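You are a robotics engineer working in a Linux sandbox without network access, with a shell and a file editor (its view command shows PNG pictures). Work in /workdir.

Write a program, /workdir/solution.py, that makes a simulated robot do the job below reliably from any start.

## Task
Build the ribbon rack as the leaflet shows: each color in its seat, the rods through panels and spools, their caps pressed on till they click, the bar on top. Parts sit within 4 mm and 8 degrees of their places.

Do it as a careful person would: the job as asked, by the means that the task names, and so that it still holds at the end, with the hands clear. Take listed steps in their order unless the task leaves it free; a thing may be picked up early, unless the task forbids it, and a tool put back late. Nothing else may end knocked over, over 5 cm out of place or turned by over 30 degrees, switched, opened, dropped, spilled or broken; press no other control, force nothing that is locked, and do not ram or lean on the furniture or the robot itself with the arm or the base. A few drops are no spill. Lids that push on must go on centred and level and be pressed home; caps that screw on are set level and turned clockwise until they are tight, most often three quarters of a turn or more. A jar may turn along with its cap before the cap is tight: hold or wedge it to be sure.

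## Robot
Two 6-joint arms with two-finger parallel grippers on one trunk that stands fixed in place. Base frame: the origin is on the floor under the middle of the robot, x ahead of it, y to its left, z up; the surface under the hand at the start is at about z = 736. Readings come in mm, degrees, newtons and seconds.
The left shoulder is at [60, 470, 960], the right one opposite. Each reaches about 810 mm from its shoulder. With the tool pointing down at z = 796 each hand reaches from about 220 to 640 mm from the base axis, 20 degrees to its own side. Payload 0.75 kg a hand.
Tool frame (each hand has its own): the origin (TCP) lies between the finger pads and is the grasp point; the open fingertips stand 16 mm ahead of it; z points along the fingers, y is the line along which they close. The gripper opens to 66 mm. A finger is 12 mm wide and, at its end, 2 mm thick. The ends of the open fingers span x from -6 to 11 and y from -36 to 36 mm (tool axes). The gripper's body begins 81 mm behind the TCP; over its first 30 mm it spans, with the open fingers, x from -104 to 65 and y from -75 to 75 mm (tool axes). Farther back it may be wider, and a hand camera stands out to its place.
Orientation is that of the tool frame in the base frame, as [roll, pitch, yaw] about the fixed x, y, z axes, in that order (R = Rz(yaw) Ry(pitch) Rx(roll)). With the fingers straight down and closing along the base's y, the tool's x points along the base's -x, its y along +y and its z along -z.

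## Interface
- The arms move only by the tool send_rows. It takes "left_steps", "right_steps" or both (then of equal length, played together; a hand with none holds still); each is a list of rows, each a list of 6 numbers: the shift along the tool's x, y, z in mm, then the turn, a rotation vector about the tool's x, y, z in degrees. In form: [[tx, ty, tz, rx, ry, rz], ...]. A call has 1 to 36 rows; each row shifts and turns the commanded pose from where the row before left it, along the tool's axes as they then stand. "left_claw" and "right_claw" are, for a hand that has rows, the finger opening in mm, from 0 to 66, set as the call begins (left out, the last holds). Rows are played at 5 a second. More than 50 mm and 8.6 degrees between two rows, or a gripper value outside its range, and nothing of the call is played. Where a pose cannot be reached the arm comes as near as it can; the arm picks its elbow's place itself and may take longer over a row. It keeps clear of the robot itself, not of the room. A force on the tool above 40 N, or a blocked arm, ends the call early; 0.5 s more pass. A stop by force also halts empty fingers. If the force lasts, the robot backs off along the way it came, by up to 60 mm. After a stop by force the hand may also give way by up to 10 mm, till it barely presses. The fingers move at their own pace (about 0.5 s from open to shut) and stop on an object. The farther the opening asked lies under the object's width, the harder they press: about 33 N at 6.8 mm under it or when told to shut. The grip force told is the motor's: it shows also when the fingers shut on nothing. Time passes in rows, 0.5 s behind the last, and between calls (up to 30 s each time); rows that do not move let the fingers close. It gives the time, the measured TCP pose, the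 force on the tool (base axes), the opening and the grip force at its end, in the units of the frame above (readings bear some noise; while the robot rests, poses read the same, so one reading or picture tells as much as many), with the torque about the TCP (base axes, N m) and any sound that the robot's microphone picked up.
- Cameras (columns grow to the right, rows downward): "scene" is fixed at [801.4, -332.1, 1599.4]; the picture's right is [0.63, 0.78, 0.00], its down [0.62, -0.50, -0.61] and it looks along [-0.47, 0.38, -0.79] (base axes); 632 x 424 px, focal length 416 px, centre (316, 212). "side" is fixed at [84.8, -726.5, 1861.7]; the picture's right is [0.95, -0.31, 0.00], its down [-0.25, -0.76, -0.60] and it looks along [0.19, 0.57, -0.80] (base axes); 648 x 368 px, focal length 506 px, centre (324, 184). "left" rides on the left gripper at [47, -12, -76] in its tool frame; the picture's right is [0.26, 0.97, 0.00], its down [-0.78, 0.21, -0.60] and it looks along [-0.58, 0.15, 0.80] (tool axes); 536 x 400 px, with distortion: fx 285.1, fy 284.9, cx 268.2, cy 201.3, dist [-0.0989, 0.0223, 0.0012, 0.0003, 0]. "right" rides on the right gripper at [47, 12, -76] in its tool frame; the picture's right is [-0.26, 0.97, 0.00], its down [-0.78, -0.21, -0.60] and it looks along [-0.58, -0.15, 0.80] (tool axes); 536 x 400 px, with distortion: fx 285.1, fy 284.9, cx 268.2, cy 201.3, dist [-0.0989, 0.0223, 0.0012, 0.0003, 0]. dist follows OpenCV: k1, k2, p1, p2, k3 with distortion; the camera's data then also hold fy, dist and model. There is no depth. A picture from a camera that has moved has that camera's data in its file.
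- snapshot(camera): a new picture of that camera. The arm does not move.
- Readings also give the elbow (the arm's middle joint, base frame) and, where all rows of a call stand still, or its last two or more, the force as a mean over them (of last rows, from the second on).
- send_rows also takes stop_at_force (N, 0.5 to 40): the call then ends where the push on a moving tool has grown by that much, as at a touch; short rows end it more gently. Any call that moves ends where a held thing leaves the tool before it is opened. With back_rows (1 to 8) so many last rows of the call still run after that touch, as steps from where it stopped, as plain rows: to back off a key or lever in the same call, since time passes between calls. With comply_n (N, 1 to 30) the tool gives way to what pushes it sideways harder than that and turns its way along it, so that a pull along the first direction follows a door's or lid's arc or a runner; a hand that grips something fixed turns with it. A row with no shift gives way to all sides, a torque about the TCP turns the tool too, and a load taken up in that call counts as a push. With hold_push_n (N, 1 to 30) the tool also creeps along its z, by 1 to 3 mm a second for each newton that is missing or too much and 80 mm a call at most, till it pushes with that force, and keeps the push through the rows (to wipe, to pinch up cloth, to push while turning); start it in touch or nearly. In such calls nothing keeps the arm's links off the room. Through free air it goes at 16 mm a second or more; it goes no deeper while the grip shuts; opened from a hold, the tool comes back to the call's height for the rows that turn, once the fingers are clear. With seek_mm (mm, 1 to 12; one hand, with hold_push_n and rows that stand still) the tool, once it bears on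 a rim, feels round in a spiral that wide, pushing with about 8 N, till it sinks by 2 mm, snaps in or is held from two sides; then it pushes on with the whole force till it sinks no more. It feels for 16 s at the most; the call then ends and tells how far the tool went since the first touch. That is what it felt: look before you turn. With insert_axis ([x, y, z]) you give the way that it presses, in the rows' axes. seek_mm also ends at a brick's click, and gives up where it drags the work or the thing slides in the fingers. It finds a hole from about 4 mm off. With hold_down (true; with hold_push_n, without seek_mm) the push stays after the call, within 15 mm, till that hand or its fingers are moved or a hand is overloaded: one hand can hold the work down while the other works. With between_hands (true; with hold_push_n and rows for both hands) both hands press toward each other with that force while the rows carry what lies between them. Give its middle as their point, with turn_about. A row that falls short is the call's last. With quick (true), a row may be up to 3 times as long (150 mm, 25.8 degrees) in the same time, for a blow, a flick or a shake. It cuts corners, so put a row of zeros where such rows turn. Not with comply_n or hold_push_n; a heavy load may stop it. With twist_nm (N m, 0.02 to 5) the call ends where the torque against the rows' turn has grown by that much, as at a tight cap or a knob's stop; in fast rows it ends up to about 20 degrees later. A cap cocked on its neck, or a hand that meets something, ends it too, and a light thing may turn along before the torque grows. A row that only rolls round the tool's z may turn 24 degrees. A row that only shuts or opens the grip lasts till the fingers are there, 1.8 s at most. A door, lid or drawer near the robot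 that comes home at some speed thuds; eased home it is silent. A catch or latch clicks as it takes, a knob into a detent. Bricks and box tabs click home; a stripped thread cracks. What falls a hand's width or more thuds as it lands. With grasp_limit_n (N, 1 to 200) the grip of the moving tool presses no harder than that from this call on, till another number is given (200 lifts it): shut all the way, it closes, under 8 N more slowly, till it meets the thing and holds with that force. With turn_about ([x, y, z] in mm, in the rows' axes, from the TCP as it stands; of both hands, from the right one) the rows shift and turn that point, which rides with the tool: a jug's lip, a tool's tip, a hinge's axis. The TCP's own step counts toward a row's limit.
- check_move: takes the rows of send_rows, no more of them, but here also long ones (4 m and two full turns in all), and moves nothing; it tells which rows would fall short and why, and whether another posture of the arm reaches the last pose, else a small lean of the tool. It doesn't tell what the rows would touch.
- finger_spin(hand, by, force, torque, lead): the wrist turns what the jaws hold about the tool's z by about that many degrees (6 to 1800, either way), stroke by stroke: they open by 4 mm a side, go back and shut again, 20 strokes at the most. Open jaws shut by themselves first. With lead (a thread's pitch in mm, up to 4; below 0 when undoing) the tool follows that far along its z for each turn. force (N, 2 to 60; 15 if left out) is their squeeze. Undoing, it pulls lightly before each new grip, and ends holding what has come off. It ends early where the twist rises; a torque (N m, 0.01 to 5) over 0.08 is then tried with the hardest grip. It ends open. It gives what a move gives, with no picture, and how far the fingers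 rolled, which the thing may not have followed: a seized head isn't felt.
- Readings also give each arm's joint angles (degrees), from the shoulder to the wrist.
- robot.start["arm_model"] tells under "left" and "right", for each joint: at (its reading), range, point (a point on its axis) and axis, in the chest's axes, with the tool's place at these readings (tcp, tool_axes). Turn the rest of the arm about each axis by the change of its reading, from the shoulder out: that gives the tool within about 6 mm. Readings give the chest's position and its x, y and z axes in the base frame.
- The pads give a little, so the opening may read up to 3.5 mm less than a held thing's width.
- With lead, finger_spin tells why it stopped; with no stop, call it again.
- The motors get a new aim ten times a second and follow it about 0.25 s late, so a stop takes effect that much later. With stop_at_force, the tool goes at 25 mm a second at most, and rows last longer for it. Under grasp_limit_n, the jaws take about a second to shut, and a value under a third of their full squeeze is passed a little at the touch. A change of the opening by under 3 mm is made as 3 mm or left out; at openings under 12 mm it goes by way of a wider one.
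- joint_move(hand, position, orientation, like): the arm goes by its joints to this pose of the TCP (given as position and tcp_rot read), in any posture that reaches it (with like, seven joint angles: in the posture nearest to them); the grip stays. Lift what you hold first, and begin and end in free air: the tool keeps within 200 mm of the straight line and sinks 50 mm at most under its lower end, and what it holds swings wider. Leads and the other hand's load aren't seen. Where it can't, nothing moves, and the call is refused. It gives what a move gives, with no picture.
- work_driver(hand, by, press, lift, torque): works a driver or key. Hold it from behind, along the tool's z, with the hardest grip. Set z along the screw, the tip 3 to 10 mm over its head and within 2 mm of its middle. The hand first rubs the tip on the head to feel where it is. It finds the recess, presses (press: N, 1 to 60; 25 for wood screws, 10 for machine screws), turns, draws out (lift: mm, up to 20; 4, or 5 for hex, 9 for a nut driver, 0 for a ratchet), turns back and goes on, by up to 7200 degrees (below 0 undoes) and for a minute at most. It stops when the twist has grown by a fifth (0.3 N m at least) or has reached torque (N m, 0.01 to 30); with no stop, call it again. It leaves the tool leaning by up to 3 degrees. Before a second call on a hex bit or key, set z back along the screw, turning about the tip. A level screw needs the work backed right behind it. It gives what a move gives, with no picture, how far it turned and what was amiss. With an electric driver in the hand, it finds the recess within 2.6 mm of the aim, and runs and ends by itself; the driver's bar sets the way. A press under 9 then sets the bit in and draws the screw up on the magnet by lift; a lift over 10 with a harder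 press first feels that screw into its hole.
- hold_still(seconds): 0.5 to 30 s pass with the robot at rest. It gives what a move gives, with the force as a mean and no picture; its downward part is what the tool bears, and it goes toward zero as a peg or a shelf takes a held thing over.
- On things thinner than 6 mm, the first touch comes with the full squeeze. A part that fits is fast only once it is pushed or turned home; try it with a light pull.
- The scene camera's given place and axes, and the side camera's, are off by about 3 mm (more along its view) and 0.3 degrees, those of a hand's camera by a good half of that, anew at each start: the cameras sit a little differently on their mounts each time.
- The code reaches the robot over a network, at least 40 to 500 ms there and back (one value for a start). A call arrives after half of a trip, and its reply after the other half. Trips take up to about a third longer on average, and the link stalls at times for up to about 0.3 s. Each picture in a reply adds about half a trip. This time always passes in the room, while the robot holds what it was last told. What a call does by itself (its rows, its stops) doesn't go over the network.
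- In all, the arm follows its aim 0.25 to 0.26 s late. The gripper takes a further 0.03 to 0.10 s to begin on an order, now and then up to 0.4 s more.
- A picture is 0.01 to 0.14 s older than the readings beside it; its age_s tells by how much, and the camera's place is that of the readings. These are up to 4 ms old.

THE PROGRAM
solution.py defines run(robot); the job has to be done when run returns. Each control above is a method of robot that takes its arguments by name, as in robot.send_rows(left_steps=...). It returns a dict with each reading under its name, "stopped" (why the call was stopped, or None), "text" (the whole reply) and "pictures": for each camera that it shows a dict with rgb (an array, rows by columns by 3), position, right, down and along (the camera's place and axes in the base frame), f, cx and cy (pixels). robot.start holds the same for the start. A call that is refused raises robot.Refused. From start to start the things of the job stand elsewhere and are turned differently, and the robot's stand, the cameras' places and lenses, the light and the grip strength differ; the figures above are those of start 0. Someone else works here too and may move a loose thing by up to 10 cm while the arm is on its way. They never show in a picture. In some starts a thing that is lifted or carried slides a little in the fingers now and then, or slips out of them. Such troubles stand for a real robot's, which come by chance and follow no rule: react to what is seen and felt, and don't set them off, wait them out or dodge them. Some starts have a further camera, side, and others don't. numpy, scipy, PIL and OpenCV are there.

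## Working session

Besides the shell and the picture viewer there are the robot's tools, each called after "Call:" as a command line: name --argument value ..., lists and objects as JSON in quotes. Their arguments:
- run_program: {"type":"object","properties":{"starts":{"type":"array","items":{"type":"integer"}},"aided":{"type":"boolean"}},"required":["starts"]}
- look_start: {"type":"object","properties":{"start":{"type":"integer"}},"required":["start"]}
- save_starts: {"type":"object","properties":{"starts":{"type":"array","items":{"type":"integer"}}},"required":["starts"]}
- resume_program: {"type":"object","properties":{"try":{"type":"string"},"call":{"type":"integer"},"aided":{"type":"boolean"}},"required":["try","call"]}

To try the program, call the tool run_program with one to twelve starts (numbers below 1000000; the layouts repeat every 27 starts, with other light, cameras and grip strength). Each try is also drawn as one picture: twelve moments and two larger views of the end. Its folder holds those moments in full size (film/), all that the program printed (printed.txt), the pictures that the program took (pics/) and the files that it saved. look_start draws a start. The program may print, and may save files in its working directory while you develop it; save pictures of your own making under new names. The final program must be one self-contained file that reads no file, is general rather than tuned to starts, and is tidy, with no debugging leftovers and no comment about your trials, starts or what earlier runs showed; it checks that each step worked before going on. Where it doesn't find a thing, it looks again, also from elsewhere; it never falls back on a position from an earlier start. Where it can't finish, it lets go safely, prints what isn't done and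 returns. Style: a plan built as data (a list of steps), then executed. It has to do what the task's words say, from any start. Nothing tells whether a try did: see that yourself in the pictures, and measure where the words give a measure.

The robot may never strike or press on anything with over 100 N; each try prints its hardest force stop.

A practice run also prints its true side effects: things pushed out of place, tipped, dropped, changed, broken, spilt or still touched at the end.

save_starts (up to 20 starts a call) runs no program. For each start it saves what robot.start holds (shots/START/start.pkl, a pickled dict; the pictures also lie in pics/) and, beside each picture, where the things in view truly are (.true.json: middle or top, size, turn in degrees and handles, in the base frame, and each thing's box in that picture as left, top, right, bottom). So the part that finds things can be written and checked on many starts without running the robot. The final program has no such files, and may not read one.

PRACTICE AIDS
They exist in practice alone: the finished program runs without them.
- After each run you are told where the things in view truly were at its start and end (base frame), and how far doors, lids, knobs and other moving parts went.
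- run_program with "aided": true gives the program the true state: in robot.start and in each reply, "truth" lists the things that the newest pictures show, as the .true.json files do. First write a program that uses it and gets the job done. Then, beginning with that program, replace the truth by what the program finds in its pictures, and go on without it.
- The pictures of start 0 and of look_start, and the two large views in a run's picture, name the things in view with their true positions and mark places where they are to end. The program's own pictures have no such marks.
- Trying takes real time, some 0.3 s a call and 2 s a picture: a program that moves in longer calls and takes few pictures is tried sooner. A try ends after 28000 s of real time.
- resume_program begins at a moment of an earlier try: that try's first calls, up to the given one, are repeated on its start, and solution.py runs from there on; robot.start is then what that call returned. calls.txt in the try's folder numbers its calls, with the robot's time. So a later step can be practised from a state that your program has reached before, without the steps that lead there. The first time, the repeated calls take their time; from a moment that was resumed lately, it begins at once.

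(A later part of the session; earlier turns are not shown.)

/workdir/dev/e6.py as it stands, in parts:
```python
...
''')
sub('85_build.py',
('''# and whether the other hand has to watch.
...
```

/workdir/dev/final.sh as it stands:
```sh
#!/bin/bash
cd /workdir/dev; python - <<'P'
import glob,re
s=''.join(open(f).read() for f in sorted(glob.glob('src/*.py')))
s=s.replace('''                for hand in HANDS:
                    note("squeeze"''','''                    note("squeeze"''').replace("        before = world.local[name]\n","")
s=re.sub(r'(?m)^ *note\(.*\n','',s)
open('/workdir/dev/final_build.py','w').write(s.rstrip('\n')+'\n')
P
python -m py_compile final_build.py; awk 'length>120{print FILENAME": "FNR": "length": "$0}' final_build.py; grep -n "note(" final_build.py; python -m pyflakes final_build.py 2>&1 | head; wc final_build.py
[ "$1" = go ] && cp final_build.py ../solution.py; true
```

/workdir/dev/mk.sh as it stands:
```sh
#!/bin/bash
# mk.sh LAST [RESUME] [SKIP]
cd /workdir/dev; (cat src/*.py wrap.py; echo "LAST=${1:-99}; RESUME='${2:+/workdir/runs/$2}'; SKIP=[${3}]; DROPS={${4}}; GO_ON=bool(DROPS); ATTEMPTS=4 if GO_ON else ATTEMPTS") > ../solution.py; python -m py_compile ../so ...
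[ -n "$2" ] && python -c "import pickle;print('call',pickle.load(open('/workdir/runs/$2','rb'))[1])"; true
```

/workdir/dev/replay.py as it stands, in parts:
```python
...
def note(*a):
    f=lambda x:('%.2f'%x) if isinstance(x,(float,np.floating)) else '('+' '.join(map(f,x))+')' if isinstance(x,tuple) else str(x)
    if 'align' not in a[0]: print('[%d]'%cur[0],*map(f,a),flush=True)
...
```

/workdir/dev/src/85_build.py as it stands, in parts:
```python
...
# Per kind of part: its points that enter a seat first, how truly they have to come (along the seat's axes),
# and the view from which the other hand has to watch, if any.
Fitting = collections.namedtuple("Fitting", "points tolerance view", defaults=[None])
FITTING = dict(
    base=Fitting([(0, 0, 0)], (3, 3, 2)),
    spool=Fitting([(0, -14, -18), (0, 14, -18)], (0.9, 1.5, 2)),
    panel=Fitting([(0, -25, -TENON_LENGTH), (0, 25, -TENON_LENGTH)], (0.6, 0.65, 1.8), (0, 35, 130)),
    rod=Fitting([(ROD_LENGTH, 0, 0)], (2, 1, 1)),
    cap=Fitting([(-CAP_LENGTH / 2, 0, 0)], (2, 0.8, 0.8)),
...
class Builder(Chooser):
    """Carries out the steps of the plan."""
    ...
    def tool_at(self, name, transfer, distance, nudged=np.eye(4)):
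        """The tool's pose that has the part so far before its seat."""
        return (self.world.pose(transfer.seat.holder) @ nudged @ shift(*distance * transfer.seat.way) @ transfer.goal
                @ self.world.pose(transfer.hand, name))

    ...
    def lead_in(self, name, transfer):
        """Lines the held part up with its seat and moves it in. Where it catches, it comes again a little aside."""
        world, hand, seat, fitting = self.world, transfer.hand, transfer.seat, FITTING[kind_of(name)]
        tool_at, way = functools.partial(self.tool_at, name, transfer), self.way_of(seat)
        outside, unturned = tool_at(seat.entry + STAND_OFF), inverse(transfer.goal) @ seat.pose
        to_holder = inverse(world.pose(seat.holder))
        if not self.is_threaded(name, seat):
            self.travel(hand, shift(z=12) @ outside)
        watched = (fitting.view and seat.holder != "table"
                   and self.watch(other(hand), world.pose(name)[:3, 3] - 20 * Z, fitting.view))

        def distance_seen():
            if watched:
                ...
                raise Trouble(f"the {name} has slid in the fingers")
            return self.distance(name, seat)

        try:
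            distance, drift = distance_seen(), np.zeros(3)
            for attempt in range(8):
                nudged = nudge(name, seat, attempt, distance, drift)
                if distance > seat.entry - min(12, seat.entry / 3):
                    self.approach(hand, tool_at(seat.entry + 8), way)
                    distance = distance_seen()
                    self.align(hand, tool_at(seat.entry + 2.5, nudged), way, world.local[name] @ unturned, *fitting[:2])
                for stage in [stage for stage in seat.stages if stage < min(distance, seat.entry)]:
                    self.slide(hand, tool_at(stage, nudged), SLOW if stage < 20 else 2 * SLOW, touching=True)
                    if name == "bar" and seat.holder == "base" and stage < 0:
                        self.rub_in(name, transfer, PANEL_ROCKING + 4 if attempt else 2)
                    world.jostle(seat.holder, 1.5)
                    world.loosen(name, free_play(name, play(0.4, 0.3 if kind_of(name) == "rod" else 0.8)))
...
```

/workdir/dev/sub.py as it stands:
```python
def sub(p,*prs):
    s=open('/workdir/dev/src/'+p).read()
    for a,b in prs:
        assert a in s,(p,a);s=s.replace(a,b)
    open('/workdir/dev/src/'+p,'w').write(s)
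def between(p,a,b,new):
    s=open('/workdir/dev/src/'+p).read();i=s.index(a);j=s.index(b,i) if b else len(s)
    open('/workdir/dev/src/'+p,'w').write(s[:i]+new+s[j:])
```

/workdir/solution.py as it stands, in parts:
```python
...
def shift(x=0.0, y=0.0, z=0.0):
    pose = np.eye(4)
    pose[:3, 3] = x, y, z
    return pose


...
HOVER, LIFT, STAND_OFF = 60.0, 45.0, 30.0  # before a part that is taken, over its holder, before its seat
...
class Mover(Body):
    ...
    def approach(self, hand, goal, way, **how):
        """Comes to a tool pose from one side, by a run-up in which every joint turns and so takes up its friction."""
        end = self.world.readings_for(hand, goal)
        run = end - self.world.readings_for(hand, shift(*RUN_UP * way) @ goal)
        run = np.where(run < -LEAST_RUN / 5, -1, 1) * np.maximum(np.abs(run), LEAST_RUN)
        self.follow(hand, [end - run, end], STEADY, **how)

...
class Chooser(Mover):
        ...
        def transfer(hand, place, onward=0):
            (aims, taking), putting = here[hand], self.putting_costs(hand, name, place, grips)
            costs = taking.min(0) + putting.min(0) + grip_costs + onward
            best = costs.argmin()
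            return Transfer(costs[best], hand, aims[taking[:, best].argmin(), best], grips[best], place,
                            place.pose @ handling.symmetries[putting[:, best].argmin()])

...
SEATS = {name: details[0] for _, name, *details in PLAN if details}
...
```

```bash
cd /workdir/dev; export OMP_NUM_THREADS=1 OPENBLAS_NUM_THREADS=1; cut -c1-200 /tmp/turn3.txt; PYTHONPATH=. python - <<'E'
from sub import *
sub('85_build.py',('''# and the view from which the other hand has to watch, if any.
Fitting = collections.namedtuple("Fitting", "points tolerance view", defaults=[None])''','''# the view from which the other hand has to watch, if any, and how far it first keeps off the part set in before it.
Fitting = collections.namedtuple("Fitting", "points tolerance view berth", defaults=[None, np.eye(4)])'''),
('(0.9, 1.5, 2)),','(0.9, 1.5, 2), berth=shift(3)),'),
('outside, unturned = tool_at(seat.entry + STAND_OFF), inverse','outside, unturned = tool_at(seat.entry + STAND_OFF, fitting.berth), inverse'),
('self.approach(hand, tool_at(seat.entry + 8), way)','self.approach(hand, tool_at(seat.entry + 8, fitting.berth), way)'))
E
./mk.sh 10; cat >> ../solution.py <<'E'
KNOCK={'pink spool':-7,'brown spool':-6,'yellow spool':-9,'blue spool':-12}
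_li=Builder.lead_in
def _l(self,name,transfer):
    keep=FITTING['spool']
    if name in KNOCK and transfer.seat is SEATS[name]: FITTING['spool']=keep._replace(berth=shift(KNOCK.pop(name)));note('KNOCK',name)
    try: _li(self,name,transfer)
    finally: FITTING['spool']=keep
Builder.lead_in=_l
E
```

```text
{'old': ((25.715559609509597), (14.543030538342013), (0.43383211727235943), 1.6794934272766113), 'new': ((2.930284399023516), (36.596504400710614), (0.9007276810976698), 6.210115432739258)}
249
spool 30 {'old': (10, 1.5), 'new': (25, 5.6)}
panel 28 {'old': (2, 0.6), 'new': (8, 3.1)}
cap 30 {'old': (4, 0.6), 'new': (15, 3.5)}
rod 30 {'old': (2, 1.2), 'new': (11, 4.6)}
('034_start55', 137, 'black spool') {'old': [0.96, 2.18, 0.71], 'new': [0.68, 1.0, 0.92]}
('034_start56', 379, 'second panel') {'old': [0.31, 0.24, 0.42], 'new': [2.05, 7.25, 0.68]}
('047_start73', 118, 'brown spool') {'old': [0.02, 0.02, 0.42], 'new': [1.1, 2.81, 0.76]}
('047_start73', 238, 'green spool') {'old': [0.06, 0.56, 0.41], 'new': [3.81, 0.66, 0.82]}
249
```

Call:
run_program --starts '[167,164]' --aided true

```text
start 167: the program ran to its end; ended at 570 s after 316 calls; force stops 0; side effects: none; picture: runs/075_start167/film.png
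truly, at the start (base frame, mm): oak rack base middle [462.0, 98.0, 757.0], turned -76.0 degrees; red ribbon spool middle [318.0, 116.0, 770.0], turned -170.0 degrees; orange ribbon spool middle [335.0, -140.0, 770.0], turned -169.0 degrees; yellow ribbon spool middle [300.0, 219.0, 770.0], turned -170.0 degrees; green ribbon spool middle [315.0, -38.0, 770.0], turned -169.0 degrees; blue ribbon spool middle [355.0, -242.0, 770.0], turned -169.0 degrees; purple ribbon spool middle [328.0, 65.0, 770.0], turned -170.0 degrees; pink ribbon spool middle [345.0, -191.0, 770.0], turned -169.0 degrees; teal ribbon spool middle [291.0, 270.0, 770.0], turned -170.0 degrees; brown ribbon spool middle [325.0, -89.0, 770.0], turned -169.0 degrees; black ribbon spool middle [309.0, 167.0, 770.0], turned -170.0 degrees; white end panel middle [491.0, -120.0, 793.0], turned -59.0 degrees; white end panel middle [517.0, -163.0, 793.0], turned -59.0 degrees; wooden rod middle [522.0, 369.0, 761.0], turned -163.0 degrees; wooden rod middle [572.0, 384.0, 761.0], turned -163.0 degrees; oak tie bar middle [589.0, 151.0, 750.0], turned -79.0 degrees
truly, at the end (base frame, mm): oak rack base middle [462.0, 98.0, 757.0], turned -76.0 degrees; red ribbon spool middle [414.0, 140.0, 782.0], turned -166.0 degrees; orange ribbon spool middle [421.0, 115.0, 782.0], turned -165.0 degrees; yellow ribbon spool middle [426.0, 89.0, 782.0], turned -166.0 degrees; green ribbon spool middle [433.0, 64.0, 782.0], turned -166.0 degrees; blue ribbon spool middle [441.0, 38.0, 782.0], turned 14.0 degrees; purple ribbon spool middle [484.0, 158.0, 782.0], turned 14.0 degrees; pink ribbon spool middle [491.0, 132.0, 782.0], turned -166.0 degrees; teal ribbon spool middle [497.0, 108.0, 782.0], turned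 14.0 degrees; brown ribbon spool middle [503.0, 82.0, 782.0], turned -166.0 degrees; black ribbon spool middle [511.0, 56.0, 782.0], turned 14.0 degrees; white end panel middle [491.0, -120.0, 793.0], turned -59.0 degrees; white end panel middle [517.0, -163.0, 793.0], turned -59.0 degrees; wooden rod middle [522.0, 369.0, 761.0], turned -163.0 degrees; wooden rod middle [572.0, 384.0, 761.0], turned -163.0 degrees; oak tie bar middle [589.0, 151.0, 750.0], turned -79.0 degrees
Trouble with the pink spool: something holds the left hand up
Trouble with the pink spool: the pink spool has slid in the fingers
Trouble with the brown spool: something holds the left hand up
Trouble with the brown spool: the brown spool has slid in the fingers
Trouble with the yellow spool: something holds the left hand up
Trouble with the yellow spool: the yellow spool has slid in the fingers
Trouble with the blue spool: something holds the right hand up

start 164: the program ran to its end; ended at 546 s after 296 calls; force stops 0; side effects: none; picture: runs/075_start164/film.png
truly, at the start (base frame, mm): oak rack base middle [515.0, -17.0, 765.0], turned -85.0 degrees; red ribbon spool middle [350.0, 103.0, 778.0], turned -170.0 degrees; orange ribbon spool middle [386.0, -244.0, 778.0], turned 172.0 degrees; yellow ribbon spool middle [332.0, 206.0, 778.0], turned -170.0 degrees; green ribbon spool middle [400.0, -141.0, 778.0], turned 172.0 degrees; blue ribbon spool middle [372.0, -347.0, 778.0], turned 172.0 degrees; purple ribbon spool middle [359.0, 52.0, 778.0], turned -170.0 degrees; pink ribbon spool middle [379.0, -296.0, 778.0], turned 172.0 degrees; teal ribbon spool middle [323.0, 257.0, 778.0], turned -170.0 degrees; brown ribbon spool middle [393.0, -193.0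, 778.0], turned 172.0 degrees; black ribbon spool middle [341.0, 155.0, 778.0], turned -170.0 degrees; white end panel middle [534.0, -181.0, 801.0], turned -92.0 degrees; white end panel middle [532.0, -231.0, 801.0], turned -92.0 degrees; wooden rod middle [502.0, 255.0, 769.0], turned -170.0 degrees; wooden rod middle [554.0, 264.0, 769.0], turned -170.0 degrees; oak tie bar middle [640.0, -64.0, 758.0], turned -102.0 degrees
truly, at the end (base frame, mm): oak rack base middle [515.0, -17.0, 765.0], turned -85.0 degrees; red ribbon spool middle [475.0, 32.0, 790.0], turned -175.0 degrees; orange ribbon spool middle [476.0, 7.0, 791.0], turned 5.0 degrees; yellow ribbon spool middle [479.0, -19.0, 791.0], turned 5.0 degrees; green ribbon spool middle [480.0, -45.0, 790.0], turned -175.0 degrees; blue ribbon spool middle [483.0, -72.0, 790.0], turned -175.0 degrees; purple ribbon spool middle [546.0, 38.0, 790.0], turned 5.0 degrees; pink ribbon spool middle [548.0, 13.0, 791.0], turned 6.0 degrees; teal ribbon spool middle [550.0, -13.0, 790.0], turned 5.0 degrees; brown ribbon spool middle [552.0, -40.0, 790.0], turned 5.0 degrees; black ribbon spool middle [556.0, -65.0, 790.0], turned 5.0 degrees; white end panel middle [534.0, -181.0, 801.0], turned -92.0 degrees; white end panel middle [532.0, -231.0, 801.0], turned -92.0 degrees; wooden rod middle [502.0, 255.0, 769.0], turned -170.0 degrees; wooden rod middle [554.0, 264.0, 769.0], turned -170.0 degrees; oak tie bar middle [640.0, -64.0, 758.0], turned -102.0 degrees
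Trouble with the brown spool: something holds the right hand up
Trouble with the yellow spool: something holds the left hand up
Trouble with the blue spool: something holds the right hand up
```

```bash
cd /workdir/dev; ./final.sh go; cp ../solution.py solution_076.py; cp -r src src_bak16; diff solution_073.py solution_076.py; cat check063.py | head -40
```

```text
python3.13: No module named pyflakes
  2110  13332 113252 final_build.py
1417a1418,1423
>         if near.match < HALF_MATCHED and best.match < WELL_MATCHED and not poor_view:  # a knock may have turned it far
>             starts = [sight.random.normal(play(0, angle * Y), SLIDE) for angle in range(-80, 81, 4)]
>             far = max((sight.tried_fit(self.world, name, SLIDE, pads, start) for start in starts),
>                       key=lambda fit: fit.match)
>             if far.match > max(best.match, HALF_MATCHED) + CLEARLY_BETTER and far.evidence > best.evidence:
>                 best = far
1710,1711c1716,1717
< # and the view from which the other hand has to watch, if any.
< Fitting = collections.namedtuple("Fitting", "points tolerance view", defaults=[None])
---
> # the view from which the other hand has to watch, if any, and how far it first keeps off the part set in before it.
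> Fitting = collections.namedtuple("Fitting", "points tolerance view berth", defaults=[None, np.eye(4)])
1714c1720
<     spool=Fitting([(0, -14, -18), (0, 14, -18)], (0.9, 1.5, 2)),
---
>     spool=Fitting([(0, -14, -18), (0, 14, -18)], (0.9, 1.5, 2), berth=shift(3)),
1848c1854
<         outside, unturned = tool_at(seat.entry + STAND_OFF), inverse(transfer.goal) @ seat.pose
---
>         outside, unturned = tool_at(seat.entry + STAND_OFF, fitting.berth), inverse(transfer.goal) @ seat.pose
1872c1878
<                     self.approach(hand, tool_at(seat.entry + 8), way)
---
>                     self.approach(hand, tool_at(seat.entry + 8, fitting.berth), way)
import numpy as np
D={
140:([462,98,765,-76],[[414,140,791],[422,115,791],[428,89,790],[433,64,790],[440,38,791],[485,158,790],[492,132,790],[498,107,791],[503,81,790],[510,55,791],[444,171,801],[481,25,801],[427,93,790],[496,110,790],[462,97,838]]),
141:([469,134,746,-72],[[418,172,772],[427,147,772],[434,123,772],[443,98,772],[450,72,772],[486,195,772],[494,169,772],[503,145,772],[511,121,772],[519,94,772],[445,205,783],[492,62,783],[433,126,771],[501,148,771],[468,133,819]]),
142:([439,207,764,-86],[[398,256,790],[402,230,790],[402,204,790],[404,178,790],[407,152,790],[470,262,790],[472,236,790],[475,210,790],[476,184,790],[479,158,790],[433,281,801],[444,131,801],[401,207,789],[473,213,789],[438,206,837]]),
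143:([428,153,762,-81],[[383,199,787],[388,173,788],[392,147,788],[397,121,787],[400,95,787],[455,210,788],[460,185,787],[464,158,787],[468,133,787],[472,107,788],[416,227,798],[441,78,798],[393,151,786],[464,163,786],[428,152,835]]),
144:([464,89,755,-80],[[420,134,780],[425,109,780],[429,83,780],[433,56,780],[437,30,780],[491,147,780],[496,120,780],[499,94,780],[505,69,780],[509,43,780],[451,163,791],[477,14,791],[428,87,779],[499,98,779],[464,88,828]]),
145:([448,35,759,-86],[[409,84,784],[409,59,785],[412,32,785],[413,6,784],[416,-20,784],[481,90,785],[481,63,785],[483,38,785],[485,12,784],[487,-15,785],[443,110,796],[453,-41,796],[412,36,784],[484,41,784],[448,34,832]]),
146:([506,61,754,-83],[[464,108,779],[466,82,779],[470,56,779],[473,30,779],[476,4,779],[536,118,780],[539,92,779],[542,65,780],[544,39,780],[549,14,779],[496,135,790],[515,-15,790],[469,60,778],[541,69,778],[506,61,827]]),
147:([473,-7,766,-88],[[436,44,791],[437,17,791],[437,-9,791],[439,-35,791],[440,-62,791],[508,47,791],[508,21,791],[509,-6,791],[509,-32,791],[511,-58,791],[470,68,802],[477,-83,802],[438,-5,790],[509,-1,790],[474,-8,839]]),
148:([467,44,762,-71],[[417,82,788],[426,57,788],[434,33,788],[441,7,787],[450,-18,788],[485,105,788],[492,80,787],[502,56,787],[509,31,788],[518,5,788],[443,115,798],[491,-28,798],[432,36,787],[499,59,787],[467,43,835]]),
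149:([452,121,756,-86],[[412,170,781],[415,144,781],[417,119,781],[417,92,781],[419,66,781],[484,176,781],[486,150,781],[487,124,781],[491,98,781],[491,71,781],[447,195,792],[457,45,792],[416,122,780],[489,127,780],[453,120,829]]),
150:([470,35,749,-90],[[435,87,774],[434,61,774],[434,35,774],[435,8,774],[435,-18,774],[507,87,774],[506,61,774],[506,35,774],[507,8,774],[506,-18,774],[470,110,785],[470,-41,785],[435,39,773],[506,39,773],[470,35,822]]),
151:([416,102,762,-99],[[390,159,788],[384,133,788],[380,107,788],[377,81,788],[373,55,788],[460,148,787],[457,122,787],[452,95,788],[448,70,787],[444,44,787],[429,176,799],[404,27,799],[382,111,787],[453,99,787],[416,101,835]]),
}
want=[[(i-2)*26.2,-36,25.4] for i in range(5)]+[[(i-2)*26.2,36,25.4] for i in range(5)]+[[-75.5,0,36.3],[75.5,0,36.3],[-3.2,-36,25],[-3.2,36,25],[0,0,73]]
want=np.array(want)
for s,(b,p) in D.items():
    a=np.radians(b[3]);R=np.array([[np.cos(a),-np.sin(a),0],[np.sin(a),np.cos(a),0],[0,0,1]])
    e=np.linalg.norm((np.array(p)-b[:3])@R-want,axis=1)
    print(s,'spools %.1f panels %.1f rods %.1f bar %.1f'%(e[:10].max(),e[10:12].max(),e[12:14].max(),e[14]))
```

Call:
run_program --starts '[176,177,178,179,180,181,182,183,184,185,186,187]'

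```text
start 176: the program ran to its end; ended at 913 s after 522 calls; force stops 0; side effects: none; picture: runs/076_start176/film.png
truly, at the start (base frame, mm): oak rack base middle [452.0, 121.0, 749.0], turned -86.0 degrees; red ribbon spool middle [320.0, 297.0, 762.0], turned -175.0 degrees; orange ribbon spool middle [306.0, -17.0, 762.0], turned -163.0 degrees; yellow ribbon spool middle [312.0, 400.0, 762.0], turned -175.0 degrees; green ribbon spool middle [276.0, 83.0, 762.0], turned -163.0 degrees; blue ribbon spool middle [335.0, -116.0, 762.0], turned -163.0 degrees; purple ribbon spool middle [325.0, 245.0, 762.0], turned -175.0 degrees; pink ribbon spool middle [320.0, -67.0, 762.0], turned -163.0 degrees; teal ribbon spool middle [308.0, 452.0, 762.0], turned -175.0 degrees; brown ribbon spool middle [291.0, 33.0, 762.0], turned -163.0 degrees; black ribbon spool middle [316.0, 349.0, 762.0], turned -175.0 degrees; white end panel middle [515.0, -84.0, 785.0], turned -57.0 degrees; white end panel middle [542.0, -126.0, 785.0], turned -57.0 degrees; wooden rod middle [441.0, 350.0, 753.0], turned -151.0 degrees; wooden rod middle [486.0, 375.0, 753.0], turned -151.0 degrees; oak tie bar middle [576.0, 145.0, 742.0], turned -77.0 degrees
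truly, at the end (base frame, mm): oak rack base middle [450.0, 119.0, 749.0], turned -87.0 degrees; red ribbon spool middle [410.0, 169.0, 774.0], turned -177.0 degrees; orange ribbon spool middle [413.0, 143.0, 774.0], turned 3.0 degrees; yellow ribbon spool middle [415.0, 117.0, 774.0], turned 3.0 degrees; green ribbon spool middle [415.0, 91.0, 774.0], turned -177.0 degrees; blue ribbon spool middle [416.0, 65.0, 774.0], turned 3.0 degrees; purple ribbon spool middle [482.0, 174.0, 774.0], turned -177.0 degrees; pink ribbon spool middle [484.0, 148.0, 774.0], turned -177.0 degrees; teal ribbon spool middle [487.0, 122.0, 774.0], turned 3.0 degrees; brown ribbon spool middle [488.0, 96.0, 774.0], turned 3.0 degrees; black ribbon spool middle [490.0, 70.0, 774.0], turned 3.0 degrees; white end panel middle [446.0, 194.0, 785.0], turned -87.0 degrees; white end panel middle [454.0, 43.0, 785.0], turned -87.0 degrees; wooden rod middle [414.0, 121.0, 773.0], turned -177.0 degrees; wooden rod middle [486.0, 125.0, 773.0], turned -177.0 degrees; oak tie bar middle [450.0, 118.0, 822.0], turned -87.0 degrees
Trouble with the red spool: the red spool has slid in the fingers
The rack is built.

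start 177: the program ran to its end; ended at 863 s after 436 calls; force stops 0; side effects: none; picture: runs/076_start177/film.png
truly, at the start (base frame, mm): oak rack base middle [451.0, 133.0, 758.0], turned -90.0 degrees; red ribbon spool middle [253.0, 243.0, 771.0], turned -169.0 degrees; orange ribbon spool middle [319.0, -36.0, 771.0], turned -173.0 degrees; yellow ribbon spool middle [233.0, 345.0, 771.0], turned -169.0 degrees; green ribbon spool middle [307.0, 68.0, 771.0], turned -173.0 degrees; blue ribbon spool middle [331.0, -139.0, 771.0], turned -173.0 degrees; purple ribbon spool middle [262.0, 191.0, 771.0], turned -169.0 degrees; pink ribbon spool middle [325.0, -87.0, 771.0], turned -173.0 degrees; teal ribbon spool middle [223.0, 396.0, 771.0], turned -169.0 degrees; brown ribbon spool middle [313.0, 16.0, 771.0], turned -173.0 degrees; black ribbon spool middle [243.0, 294.0, 771.0], turned -169.0 degrees; white end panel middle [516.0, -54.0, 794.0], turned -84.0 degrees; white end panel middle [521.0, -104.0, 794.0], turned -84.0 degrees; wooden rod middle [418.0, 381.0, 762.0], turned -163.0 degrees; wooden rod middle [468.0, 396.0, 762.0], turned -163.0 degrees; oak tie bar middle [344.0, 406.0, 751.0], turned 102.0 degrees
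truly, at the end (base frame, mm): oak rack base middle [451.0, 133.0, 758.0], turned -90.0 degrees; red ribbon spool middle [253.0, 243.0, 771.0], turned -169.0 degrees; orange ribbon spool middle [319.0, -36.0, 771.0], turned -173.0 degrees; yellow ribbon spool middle [233.0, 345.0, 771.0], turned -169.0 degrees; green ribbon spool middle [307.0, 68.0, 771.0], turned -173.0 degrees; blue ribbon spool middle [331.0, -139.0, 771.0], turned -173.0 degrees; purple ribbon spool middle [262.0, 191.0, 771.0], turned -169.0 degrees; pink ribbon spool middle [325.0, -87.0, 771.0], turned -173.0 degrees; teal ribbon spool middle [223.0, 396.0, 771.0], turned -169.0 degrees; brown ribbon spool middle [313.0, 16.0, 771.0], turned -173.0 degrees; black ribbon spool middle [243.0, 294.0, 771.0], turned -169.0 degrees; white end panel middle [516.0, -54.0, 794.0], turned -84.0 degrees; white end panel middle [521.0, -104.0, 794.0], turned -84.0 degrees; wooden rod middle [418.0, 381.0, 762.0], turned -163.0 degrees; wooden rod middle [468.0, 396.0, 762.0], turned -163.0 degrees; oak tie bar middle [344.0, 406.0, 751.0], turned 102.0 degrees
Trouble with the base: cannot find the first tray
Trouble with the base: cannot find the first tray
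Trouble with the base: cannot find the first tray
Trouble with the base: cannot find the first tray
Trouble with the base: cannot find the first tray
Trouble with the base: cannot find the first tray
Trouble with the base: cannot find the first tray
Trouble with the base: cannot find the first tray
Giving up: the base is not in its place after 8 attempts. Not in place: base, purple spool, pink spool, teal spool, brown spool, black spool, red spool, orange spool, yellow spool, green spool, blue spool, first panel, second panel, first rod, second rod, first cap, second cap, bar

start 178: the program ran to its end; ended at 964 s after 560 calls; force stops 0; side effects: none; picture: runs/076_start178/film.png
truly, at the start (base frame, mm): oak rack base middle [465.0, 114.0, 759.0], turned 13.0 degrees; red ribbon spool middle [267.0, 233.0, 772.0], turned -169.0 degrees; orange ribbon spool middle [357.0, -115.0, 772.0], turned -157.0 degrees; yellow ribbon spool middle [247.0, 335.0, 772.0], turned -169.0 degrees; green ribbon spool middle [316.0, -19.0, 772.0], turned -157.0 degrees; blue ribbon spool middle [397.0, -210.0, 772.0], turned -157.0 degrees; purple ribbon spool middle [277.0, 182.0, 772.0], turned -169.0 degrees; pink ribbon spool middle [377.0, -162.0, 772.0], turned -157.0 degrees; teal ribbon spool middle [237.0, 386.0, 772.0], turned -169.0 degrees; brown ribbon spool middle [336.0, -67.0, 772.0], turned -157.0 degrees; black ribbon spool middle [257.0, 284.0, 772.0], turned -169.0 degrees; white end panel middle [510.0, -129.0, 796.0], turned -58.0 degrees; white end panel middle [537.0, -171.0, 796.0], turned -58.0 degrees; wooden rod middle [471.0, 374.0, 763.0], turned -167.0 degrees; wooden rod middle [522.0, 386.0, 763.0], turned -167.0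 degrees; oak tie bar middle [592.0, 156.0, 752.0], turned -78.0 degrees
truly, at the end (base frame, mm): oak rack base middle [413.0, 105.0, 759.0], turned -98.0 degrees; red ribbon spool middle [385.0, 162.0, 785.0], turned -8.0 degrees; orange ribbon spool middle [380.0, 136.0, 785.0], turned 172.0 degrees; yellow ribbon spool middle [378.0, 110.0, 785.0], turned -8.0 degrees; green ribbon spool middle [374.0, 84.0, 785.0], turned -8.0 degrees; blue ribbon spool middle [370.0, 58.0, 785.0], turned -7.0 degrees; purple ribbon spool middle [456.0, 152.0, 785.0], turned 172.0 degrees; pink ribbon spool middle [453.0, 126.0, 785.0], turned -8.0 degrees; teal ribbon spool middle [449.0, 100.0, 785.0], turned -8.0 degrees; brown ribbon spool middle [445.0, 75.0, 785.0], turned 172.0 degrees; black ribbon spool middle [441.0, 49.0, 784.0], turned -8.0 degrees; white end panel middle [423.0, 180.0, 796.0], turned -98.0 degrees; white end panel middle [403.0, 30.0, 796.0], turned -98.0 degrees; wooden rod middle [378.0, 114.0, 784.0], turned 172.0 degrees; wooden rod middle [449.0, 104.0, 784.0], turned 172.0 degrees; oak tie bar middle [413.0, 105.0, 832.0], turned -97.0 degrees
The rack is built.

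start 179: the program ran to its end; ended at 863 s after 492 calls; force stops 0; side effects: none; picture: runs/076_start179/film.png
truly, at the start (base frame, mm): oak rack base middle [454.0, 90.0, 748.0], turned -81.0 degrees; red ribbon spool middle [306.0, 261.0, 761.0], turned -175.0 degrees; orange ribbon spool middle [325.0, -123.0, 761.0], turned -173.0 degrees; yellow ribbon spool middle [298.0, 365.0, 761.0], turned -175.0 degrees; green ribbon spool middle [313.0, -20.0, 761.0], turned -173.0 degrees; blue ribbon spool middle [337.0, -226.0, 761.0], turned -173.0 degrees; purple ribbon spool middle [310.0, 210.0, 761.0], turned -175.0 degrees; pink ribbon spool middle [331.0, -175.0, 761.0], turned -173.0 degrees; teal ribbon spool middle [294.0, 417.0, 761.0], turned -175.0 degrees; brown ribbon spool middle [319.0, -71.0, 761.0], turned -173.0 degrees; black ribbon spool middle [302.0, 313.0, 761.0], turned -175.0 degrees; white end panel middle [533.0, -70.0, 785.0], turned -80.0 degrees; white end panel middle [542.0, -119.0, 785.0], turned -80.0 degrees; wooden rod middle [486.0, 342.0, 752.0], turned -158.0 degrees; wooden rod middle [534.0, 361.0, 752.0], turned -158.0 degrees; oak tie bar middle [575.0, 136.0, 741.0], turned 88.0 degrees
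truly, at the end (base frame, mm): oak rack base middle [454.0, 90.0, 748.0], turned -81.0 degrees; red ribbon spool middle [409.0, 137.0, 774.0], turned -171.0 degrees; orange ribbon spool middle [413.0, 110.0, 774.0], turned -171.0 degrees; yellow ribbon spool middle [418.0, 84.0, 774.0], turned 9.0 degrees; green ribbon spool middle [423.0, 59.0, 774.0], turned -171.0 degrees; blue ribbon spool middle [427.0, 33.0, 774.0], turned 9.0 degrees; purple ribbon spool middle [482.0, 147.0, 774.0], turned 9.0 degrees; pink ribbon spool middle [486.0, 122.0, 773.0], turned 9.0 degrees; teal ribbon spool middle [490.0, 96.0, 774.0], turned 9.0 degrees; brown ribbon spool middle [493.0, 70.0, 774.0], turned -170.0 degrees; black ribbon spool middle [498.0, 45.0, 773.0], turned 9.0 degrees; white end panel middle [442.0, 164.0, 785.0], turned -81.0 degrees; white end panel middle [466.0, 15.0, 785.0], turned -81.0 degrees; wooden rod middle [418.0, 88.0, 773.0], turned -171.0 degrees; wooden rod middle [489.0, 99.0, 773.0], turned -172.0 degrees; oak tie bar middle [454.0, 89.0, 821.0], turned 99.0 degrees
The rack is built.

start 180: the program ran to its end; ended at 850 s after 494 calls; force stops 0; side effects: none; picture: runs/076_start180/film.png
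truly, at the start (base frame, mm): oak rack base middle [458.0, 93.0, 765.0], turned -81.0 degrees; red ribbon spool middle [293.0, 147.0, 778.0], turned 179.0 degrees; orange ribbon spool middle [331.0, -66.0, 778.0], turned -176.0 degrees; yellow ribbon spool middle [294.0, 251.0, 778.0], turned 179.0 degrees; green ribbon spool middle [324.0, 38.0, 778.0], turned -176.0 degrees; blue ribbon spool middle [339.0, -169.0, 778.0], turned -176.0 degrees; purple ribbon spool middle [292.0, 95.0, 778.0], turned 179.0 degrees; pink ribbon spool middle [335.0, -117.0, 778.0], turned -176.0 degrees; teal ribbon spool middle [295.0, 303.0, 778.0], turned 179.0 degrees; brown ribbon spool middle [328.0, -14.0, 778.0], turned -176.0 degrees; black ribbon spool middle [294.0, 199.0, 778.0], turned 179.0 degrees; white end panel middle [465.0, -116.0, 802.0], turned -96.0 degrees; white end panel middle [460.0, -166.0, 802.0], turned -96.0 degrees; wooden rod middle [480.0, 355.0, 769.0], turned -173.0 degrees; wooden rod middle [531.0, 361.0, 769.0], turned -173.0 degrees; oak tie bar middle [580.0, -33.0, 758.0], turned -89.0 degrees
truly, at the end (base frame, mm): oak rack base middle [458.0, 93.0, 765.0], turned -81.0 degrees; red ribbon spool middle [414.0, 139.0, 791.0], turned 9.0 degrees; orange ribbon spool middle [418.0, 113.0, 791.0], turned -170.0 degrees; yellow ribbon spool middle [423.0, 88.0, 790.0], turned -170.0 degrees; green ribbon spool middle [427.0, 62.0, 790.0], turned 9.0 degrees; blue ribbon spool middle [432.0, 35.0, 790.0], turned 9.0 degrees; purple ribbon spool middle [486.0, 150.0, 791.0], turned 9.0 degrees; pink ribbon spool middle [489.0, 124.0, 790.0], turned -171.0 degrees; teal ribbon spool middle [493.0, 98.0, 791.0], turned 9.0 degrees;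 brown ribbon spool middle [499.0, 72.0, 790.0], turned -171.0 degrees; black ribbon spool middle [502.0, 46.0, 791.0], turned 9.0 degrees; white end panel middle [446.0, 167.0, 802.0], turned -81.0 degrees; white end panel middle [470.0, 18.0, 802.0], turned -81.0 degrees; wooden rod middle [494.0, 102.0, 790.0], turned -171.0 degrees; oak tie bar middle [459.0, 92.0, 838.0], turned -81.0 degrees; teal rod cap middle [438.0, -3.0, 790.0], turned 9.0 degrees
Trouble with the bar: the bar is not where it was
The rack is built.

start 181: the program ran to its end; ended at 1169 s after 565 calls; force stops 0; side effects: none; picture: runs/076_start181/film.png
truly, at the start (base frame, mm): oak rack base middle [520.0, 26.0, 752.0], turned -83.0 degrees; red ribbon spool middle [322.0, 68.0, 765.0], turned 171.0 degrees; orange ribbon spool middle [367.0, -206.0, 765.0], turned -168.0 degrees; yellow ribbon spool middle [338.0, 171.0, 765.0], turned 171.0 degrees; green ribbon spool middle [345.0, -104.0, 765.0], turned -168.0 degrees; blue ribbon spool middle [389.0, -307.0, 765.0], turned -168.0 degrees; purple ribbon spool middle [314.0, 17.0, 765.0], turned 171.0 degrees; pink ribbon spool middle [378.0, -256.0, 765.0], turned -168.0 degrees; teal ribbon spool middle [346.0, 222.0, 765.0], turned 171.0 degrees; brown ribbon spool middle [356.0, -155.0, 765.0], turned -168.0 degrees; black ribbon spool middle [330.0, 120.0, 765.0], turned 171.0 degrees; white end panel middle [574.0, -175.0, 788.0], turned -88.0 degrees; white end panel middle [576.0, -225.0, 788.0], turned -88.0 degrees; wooden rod middle [478.0, 267.0, 756.0], turned -170.0 degrees; wooden rod middle [529.0, 277.0, 756.0], turned -170.0 degrees; oak tie bar middle [438.0, -200.0, 745.0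], turned 95.0 degrees
truly, at the end (base frame, mm): oak rack base middle [520.0, 27.0, 752.0], turned -83.0 degrees; red ribbon spool middle [477.0, 74.0, 777.0], turned -173.0 degrees; orange ribbon spool middle [480.0, 48.0, 777.0], turned 7.0 degrees; yellow ribbon spool middle [484.0, 22.0, 777.0], turned 7.0 degrees; green ribbon spool middle [487.0, -4.0, 777.0], turned 7.0 degrees; blue ribbon spool middle [490.0, -30.0, 777.0], turned 7.0 degrees; purple ribbon spool middle [548.0, 83.0, 777.0], turned 7.0 degrees; pink ribbon spool middle [553.0, 57.0, 777.0], turned 7.0 degrees; teal ribbon spool middle [555.0, 31.0, 777.0], turned 7.0 degrees; brown ribbon spool middle [558.0, 6.0, 777.0], turned 7.0 degrees; black ribbon spool middle [561.0, -20.0, 777.0], turned 7.0 degrees; white end panel middle [510.0, 101.0, 788.0], turned 97.0 degrees; white end panel middle [529.0, -49.0, 788.0], turned -83.0 degrees; wooden rod middle [484.0, 25.0, 776.0], turned -173.0 degrees; wooden rod middle [554.0, 34.0, 776.0], turned -173.0 degrees; oak tie bar middle [519.0, 25.0, 825.0], turned 97.0 degrees
The rack is built.

start 182: the program ran to its end; ended at 1128 s after 530 calls; force stops 0; side effects: none; picture: runs/076_start182/film.png
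truly, at the start (base frame, mm): oak rack base middle [418.0, 130.0, 751.0], turned -88.0 degrees; red ribbon spool middle [275.0, 268.0, 764.0], turned -177.0 degrees; orange ribbon spool middle [306.0, -150.0, 764.0], turned -173.0 degrees; yellow ribbon spool middle [268.0, 372.0, 764.0], turned -177.0 degrees; green ribbon spool middle [293.0, -46.0, 764.0], turned -173.0 degrees; blue ribbon spool middle [319.0, -253.0, 764.0], turned -173.0 degrees; purple ribbon spool middle [278.0, 216.0, 764.0], turned -177.0 degrees; pink ribbon spool middle [313.0, -201.0, 764.0], turned -173.0 degrees; teal ribbon spool middle [265.0, 424.0, 764.0], turned -177.0 degrees; brown ribbon spool middle [300.0, -98.0, 764.0], turned -173.0 degrees; black ribbon spool middle [272.0, 320.0, 764.0], turned -177.0 degrees; white end panel middle [477.0, -26.0, 788.0], turned -83.0 degrees; white end panel middle [483.0, -76.0, 788.0], turned -83.0 degrees; wooden rod middle [490.0, 366.0, 755.0], turned -179.0 degrees; wooden rod middle [542.0, 367.0, 755.0], turned -179.0 degrees; oak tie bar middle [601.0, 74.0, 744.0], turned -84.0 degrees
truly, at the end (base frame, mm): oak rack base middle [418.0, 130.0, 751.0], turned -88.0 degrees; red ribbon spool middle [381.0, 182.0, 777.0], turned -178.0 degrees; orange ribbon spool middle [381.0, 155.0, 777.0], turned -178.0 degrees; yellow ribbon spool middle [382.0, 129.0, 777.0], turned 2.0 degrees; green ribbon spool middle [384.0, 103.0, 777.0], turned 2.0 degrees; blue ribbon spool middle [385.0, 76.0, 776.0], turned 2.0 degrees; purple ribbon spool middle [452.0, 183.0, 776.0], turned -178.0 degrees; pink ribbon spool middle [453.0, 157.0, 777.0], turned 2.0 degrees; teal ribbon spool middle [454.0, 131.0, 777.0], turned 2.0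 degrees; brown ribbon spool middle [456.0, 105.0, 776.0], turned -178.0 degrees; black ribbon spool middle [456.0, 79.0, 777.0], turned 1.0 degrees; white end panel middle [415.0, 205.0, 788.0], turned -88.0 degrees; white end panel middle [420.0, 54.0, 788.0], turned -88.0 degrees; wooden rod middle [382.0, 133.0, 776.0], turned -179.0 degrees; wooden rod middle [454.0, 135.0, 776.0], turned -178.0 degrees; oak tie bar middle [417.0, 129.0, 824.0], turned -88.0 degrees
The rack is built.

start 183: the program ran to its end; ended at 1080 s after 541 calls; force stops 0; side effects: none; picture: runs/076_start183/film.png
truly, at the start (base frame, mm): oak rack base middle [509.0, 64.0, 762.0], turned -81.0 degrees; red ribbon spool middle [293.0, 72.0, 775.0], turned -171.0 degrees; orange ribbon spool middle [413.0, -178.0, 775.0], turned -173.0 degrees; yellow ribbon spool middle [277.0, 175.0, 775.0], turned -171.0 degrees; green ribbon spool middle [400.0, -75.0, 775.0], turned -173.0 degrees; blue ribbon spool middle [426.0, -281.0, 775.0], turned -173.0 degrees; purple ribbon spool middle [301.0, 20.0, 775.0], turned -171.0 degrees; pink ribbon spool middle [419.0, -229.0, 775.0], turned -173.0 degrees; teal ribbon spool middle [269.0, 226.0, 775.0], turned -171.0 degrees; brown ribbon spool middle [406.0, -126.0, 775.0], turned -173.0 degrees; black ribbon spool middle [285.0, 123.0, 775.0], turned -171.0 degrees; white end panel middle [538.0, -108.0, 798.0], turned -60.0 degrees; white end panel middle [564.0, -151.0, 798.0], turned -60.0 degrees; wooden rod middle [501.0, 366.0, 766.0], turned -175.0 degrees; wooden rod middle [553.0, 370.0, 766.0], turned -175.0 degrees; oak tie bar middle [386.0, 274.0, 755.0], turned -117.0 degrees
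truly, at the end (base frame, mm): oak rack base middle [509.0, 64.0, 762.0], turned -81.0 degrees; red ribbon spool middle [466.0, 110.0, 787.0], turned 9.0 degrees; orange ribbon spool middle [470.0, 85.0, 787.0], turned 9.0 degrees; yellow ribbon spool middle [473.0, 59.0, 787.0], turned 8.0 degrees; green ribbon spool middle [477.0, 32.0, 787.0], turned -171.0 degrees; blue ribbon spool middle [480.0, 7.0, 787.0], turned 9.0 degrees; purple ribbon spool middle [537.0, 121.0, 787.0], turned 9.0 degrees; pink ribbon spool middle [540.0, 95.0, 787.0], turned -171.0 degrees; teal ribbon spool middle [545.0, 69.0, 787.0], turned -171.0 degrees; brown ribbon spool middle [549.0, 44.0, 787.0], turned 9.0 degrees; black ribbon spool middle [552.0, 18.0, 787.0], turned 9.0 degrees; white end panel middle [496.0, 138.0, 798.0], turned -81.0 degrees; white end panel middle [520.0, -11.0, 798.0], turned -81.0 degrees; wooden rod middle [471.0, 62.0, 786.0], turned -171.0 degrees; wooden rod middle [544.0, 74.0, 786.0], turned -171.0 degrees; oak tie bar middle [508.0, 63.0, 835.0], turned -81.0 degrees
The rack is built.

start 184: the program ran to its end; ended at 866 s after 445 calls; force stops 0; side effects: none; picture: runs/076_start184/film.png
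truly, at the start (base frame, mm): oak rack base middle [441.0, -17.0, 751.0], turned -82.0 degrees; red ribbon spool middle [284.0, 26.0, 764.0], turned 177.0 degrees; orange ribbon spool middle [330.0, -294.0, 764.0], turned -172.0 degrees; yellow ribbon spool middle [289.0, 130.0, 764.0], turned 177.0 degrees; green ribbon spool middle [315.0, -191.0, 764.0], turned -172.0 degrees; blue ribbon spool middle [345.0, -396.0, 764.0], turned -172.0 degrees; purple ribbon spool middle [281.0, -26.0, 764.0], turned 177.0 degrees; pink ribbon spool middle [338.0, -345.0, 764.0], turned -172.0 degrees; teal ribbon spool middle [291.0, 182.0, 764.0], turned 177.0 degrees; brown ribbon spool middle [323.0, -242.0, 764.0], turned -172.0 degrees; black ribbon spool middle [286.0, 78.0, 764.0], turned 177.0 degrees; white end panel middle [452.0, -205.0, 787.0], turned -67.0 degrees; white end panel middle [472.0, -251.0, 787.0], turned -67.0 degrees; wooden rod middle [409.0, 260.0, 755.0], turned 152.0 degrees; wooden rod middle [455.0, 236.0, 755.0], turned 152.0 degrees; oak tie bar middle [616.0, 10.0, 744.0], turned 89.0 degrees
truly, at the end (base frame, mm): oak rack base middle [441.0, -17.0, 751.0], turned -82.0 degrees; red ribbon spool middle [398.0, 30.0, 776.0], turned 8.0 degrees; orange ribbon spool middle [402.0, 4.0, 776.0], turned 8.0 degrees; yellow ribbon spool middle [406.0, -22.0, 776.0], turned 8.0 degrees; green ribbon spool middle [409.0, -49.0, 776.0], turned 8.0 degrees; blue ribbon spool middle [413.0, -74.0, 776.0], turned 8.0 degrees; purple ribbon spool middle [471.0, 40.0, 776.0], turned 8.0 degrees; pink ribbon spool middle [474.0, 14.0, 776.0], turned 7.0 degrees; teal ribbon spool middle [476.0, -13.0, 776.0], turned 8.0 degrees; brown ribbon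 spool middle [481.0, -38.0, 776.0], turned 8.0 degrees; black ribbon spool middle [484.0, -65.0, 776.0], turned -172.0 degrees; white end panel middle [432.0, 57.0, 787.0], turned -82.0 degrees; white end panel middle [451.0, -92.0, 787.0], turned -82.0 degrees; wooden rod middle [405.0, -18.0, 775.0], turned -173.0 degrees; wooden rod middle [477.0, -8.0, 775.0], turned -173.0 degrees; oak tie bar middle [442.0, -18.0, 824.0], turned 97.0 degrees
The rack is built.

start 185: the program ran to its end; ended at 950 s after 513 calls; force stops 0; side effects: none; picture: runs/076_start185/film.png
truly, at the start (base frame, mm): oak rack base middle [427.0, -42.0, 762.0], turned 94.0 degrees; red ribbon spool middle [363.0, 159.0, 775.0], turned -164.0 degrees; orange ribbon spool middle [304.0, -292.0, 775.0], turned -178.0 degrees; yellow ribbon spool middle [334.0, 259.0, 775.0], turned -164.0 degrees; green ribbon spool middle [300.0, -188.0, 775.0], turned -178.0 degrees; blue ribbon spool middle [308.0, -396.0, 775.0], turned -178.0 degrees; purple ribbon spool middle [378.0, 109.0, 775.0], turned -164.0 degrees; pink ribbon spool middle [306.0, -344.0, 775.0], turned -178.0 degrees; teal ribbon spool middle [320.0, 309.0, 775.0], turned -164.0 degrees; brown ribbon spool middle [302.0, -240.0, 775.0], turned -178.0 degrees; black ribbon spool middle [349.0, 209.0, 775.0], turned -164.0 degrees; white end panel middle [426.0, -231.0, 799.0], turned -77.0 degrees; white end panel middle [437.0, -280.0, 799.0], turned -77.0 degrees; wooden rod middle [481.0, 252.0, 766.0], turned 177.0 degrees; wooden rod middle [533.0, 250.0, 766.0], turned 177.0 degrees; oak tie bar middle [591.0, -12.0, 755.0], turned 97.0 degrees
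truly, at the end (base frame, mm): oak rack base middle [428.0, -42.0, 762.0], turned 94.0 degrees; red ribbon spool middle [389.0, 7.0, 787.0], turned 4.0 degrees; orange ribbon spool middle [391.0, -18.0, 788.0], turned 4.0 degrees; yellow ribbon spool middle [391.0, -45.0, 788.0], turned 4.0 degrees; green ribbon spool middle [393.0, -71.0, 787.0], turned -176.0 degrees; blue ribbon spool middle [396.0, -97.0, 788.0], turned 4.0 degrees; purple ribbon spool middle [460.0, 12.0, 788.0], turned -176.0 degrees; pink ribbon spool middle [462.0, -13.0, 788.0], turned 4.0 degrees; teal ribbon spool middle [463.0, -40.0, 788.0], turned 4.0 degrees; brown ribbon spool middle [465.0, -66.0, 788.0], turned 4.0 degrees; black ribbon spool middle [468.0, -92.0, 788.0], turned 4.0 degrees; white end panel middle [433.0, -118.0, 799.0], turned -86.0 degrees; white end panel middle [422.0, 33.0, 799.0], turned 94.0 degrees; wooden rod middle [392.0, -41.0, 787.0], turned -176.0 degrees; wooden rod middle [463.0, -36.0, 787.0], turned -176.0 degrees; oak tie bar middle [428.0, -42.0, 835.0], turned 94.0 degrees
The rack is built.

start 186: the program ran to its end; ended at 1004 s after 472 calls; force stops 0; side effects: none; picture: runs/076_start186/film.png
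truly, at the start (base frame, mm): oak rack base middle [487.0, 132.0, 766.0], turned -93.0 degrees; red ribbon spool middle [275.0, 236.0, 779.0], turned -179.0 degrees; orange ribbon spool middle [377.0, -48.0, 779.0], turned -166.0 degrees; yellow ribbon spool middle [273.0, 340.0, 779.0], turned -179.0 degrees; green ribbon spool middle [353.0, 53.0, 779.0], turned -166.0 degrees; blue ribbon spool middle [402.0, -149.0, 779.0], turned -166.0 degrees; purple ribbon spool middle [276.0, 184.0, 779.0], turned -179.0 degrees; pink ribbon spool middle [390.0, -99.0, 779.0], turned -166.0 degrees; teal ribbon spool middle [272.0, 392.0, 779.0], turned -179.0 degrees; brown ribbon spool middle [365.0, 2.0, 779.0], turned -166.0 degrees; black ribbon spool middle [274.0, 288.0, 779.0], turned -179.0 degrees; white end panel middle [493.0, -46.0, 802.0], turned -60.0 degrees; white end panel middle [518.0, -89.0, 802.0], turned -60.0 degrees; wooden rod middle [564.0, 407.0, 770.0], turned -154.0 degrees; wooden rod middle [610.0, 430.0, 770.0], turned -154.0 degrees; oak tie bar middle [371.0, 385.0, 759.0], turned 86.0 degrees
truly, at the end (base frame, mm): oak rack base middle [487.0, 132.0, 766.0], turned -93.0 degrees; red ribbon spool middle [453.0, 186.0, 791.0], turned 177.0 degrees; orange ribbon spool middle [451.0, 159.0, 791.0], turned 177.0 degrees; yellow ribbon spool middle [451.0, 134.0, 791.0], turned -3.0 degrees; green ribbon spool middle [450.0, 108.0, 791.0], turned -3.0 degrees; blue ribbon spool middle [448.0, 81.0, 791.0], turned -3.0 degrees; purple ribbon spool middle [526.0, 182.0, 791.0], turned -3.0 degrees; pink ribbon spool middle [524.0, 156.0, 791.0], turned 177.0 degrees; teal ribbon spool middle [522.0, 131.0, 791.0], turned 177.0 degrees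; brown ribbon spool middle [522.0, 103.0, 791.0], turned -3.0 degrees; black ribbon spool middle [521.0, 78.0, 791.0], turned -3.0 degrees; white end panel middle [490.0, 207.0, 802.0], turned 87.0 degrees; white end panel middle [483.0, 56.0, 802.0], turned -93.0 degrees; wooden rod middle [451.0, 137.0, 790.0], turned 177.0 degrees; wooden rod middle [522.0, 134.0, 790.0], turned 177.0 degrees; oak tie bar middle [487.0, 131.0, 839.0], turned 87.0 degrees
The rack is built.

start 187: the program ran to its end; ended at 886 s after 499 calls; force stops 0; side effects: none; picture: runs/076_start187/film.png
truly, at the start (base frame, mm): oak rack base middle [440.0, 21.0, 764.0], turned -99.0 degrees; red ribbon spool middle [358.0, 224.0, 777.0], turned -175.0 degrees; orange ribbon spool middle [322.0, -252.0, 777.0], turned 179.0 degrees; yellow ribbon spool middle [350.0, 328.0, 777.0], turned -175.0 degrees; green ribbon spool middle [323.0, -148.0, 777.0], turned 179.0 degrees; blue ribbon spool middle [321.0, -356.0, 777.0], turned 179.0 degrees; purple ribbon spool middle [362.0, 173.0, 777.0], turned -175.0 degrees; pink ribbon spool middle [321.0, -304.0, 777.0], turned 179.0 degrees; teal ribbon spool middle [346.0, 380.0, 777.0], turned -175.0 degrees; brown ribbon spool middle [323.0, -200.0, 777.0], turned 179.0 degrees; black ribbon spool middle [354.0, 276.0, 777.0], turned -175.0 degrees; white end panel middle [455.0, -152.0, 801.0], turned -80.0 degrees; white end panel middle [464.0, -201.0, 801.0], turned -80.0 degrees; wooden rod middle [492.0, 299.0, 768.0], turned -166.0 degrees; wooden rod middle [543.0, 312.0, 768.0], turned -166.0 degrees; oak tie bar middle [612.0, -73.0, 757.0], turned 102.0 degrees
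truly, at the end (base frame, mm): oak rack base middle [440.0, 21.0, 764.0], turned -99.0 degrees; red ribbon spool middle [413.0, 78.0, 790.0], turned -9.0 degrees; orange ribbon spool middle [408.0, 52.0, 790.0], turned -9.0 degrees; yellow ribbon spool middle [405.0, 26.0, 790.0], turned -9.0 degrees; green ribbon spool middle [401.0, 1.0, 790.0], turned 171.0 degrees; blue ribbon spool middle [397.0, -25.0, 790.0], turned -9.0 degrees; purple ribbon spool middle [484.0, 67.0, 790.0], turned 171.0 degrees; pink ribbon spool middle [479.0, 41.0, 790.0], turned -9.0 degrees; teal ribbon spool middle [475.0, 15.0, 790.0], turned -9.0 degrees; brown ribbon spool middle [471.0, -11.0, 790.0], turned -9.0 degrees; black ribbon spool middle [468.0, -37.0, 790.0], turned -9.0 degrees; white end panel middle [452.0, 95.0, 801.0], turned -99.0 degrees; white end panel middle [429.0, -54.0, 801.0], turned -99.0 degrees; wooden rod middle [405.0, 30.0, 789.0], turned 171.0 degrees; wooden rod middle [477.0, 19.0, 789.0], turned -9.0 degrees; oak tie bar middle [440.0, 21.0, 837.0], turned 81.0 degrees
Trouble with the bar: the bar is not where it was
The rack is built.
```

Call:
save_starts --starts '[177]'

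```text
shots/177: start.pkl, pics/000_scene.true.json, pics/000_right.true.json, pics/000_left.true.json, pics/000_side.true.json
```

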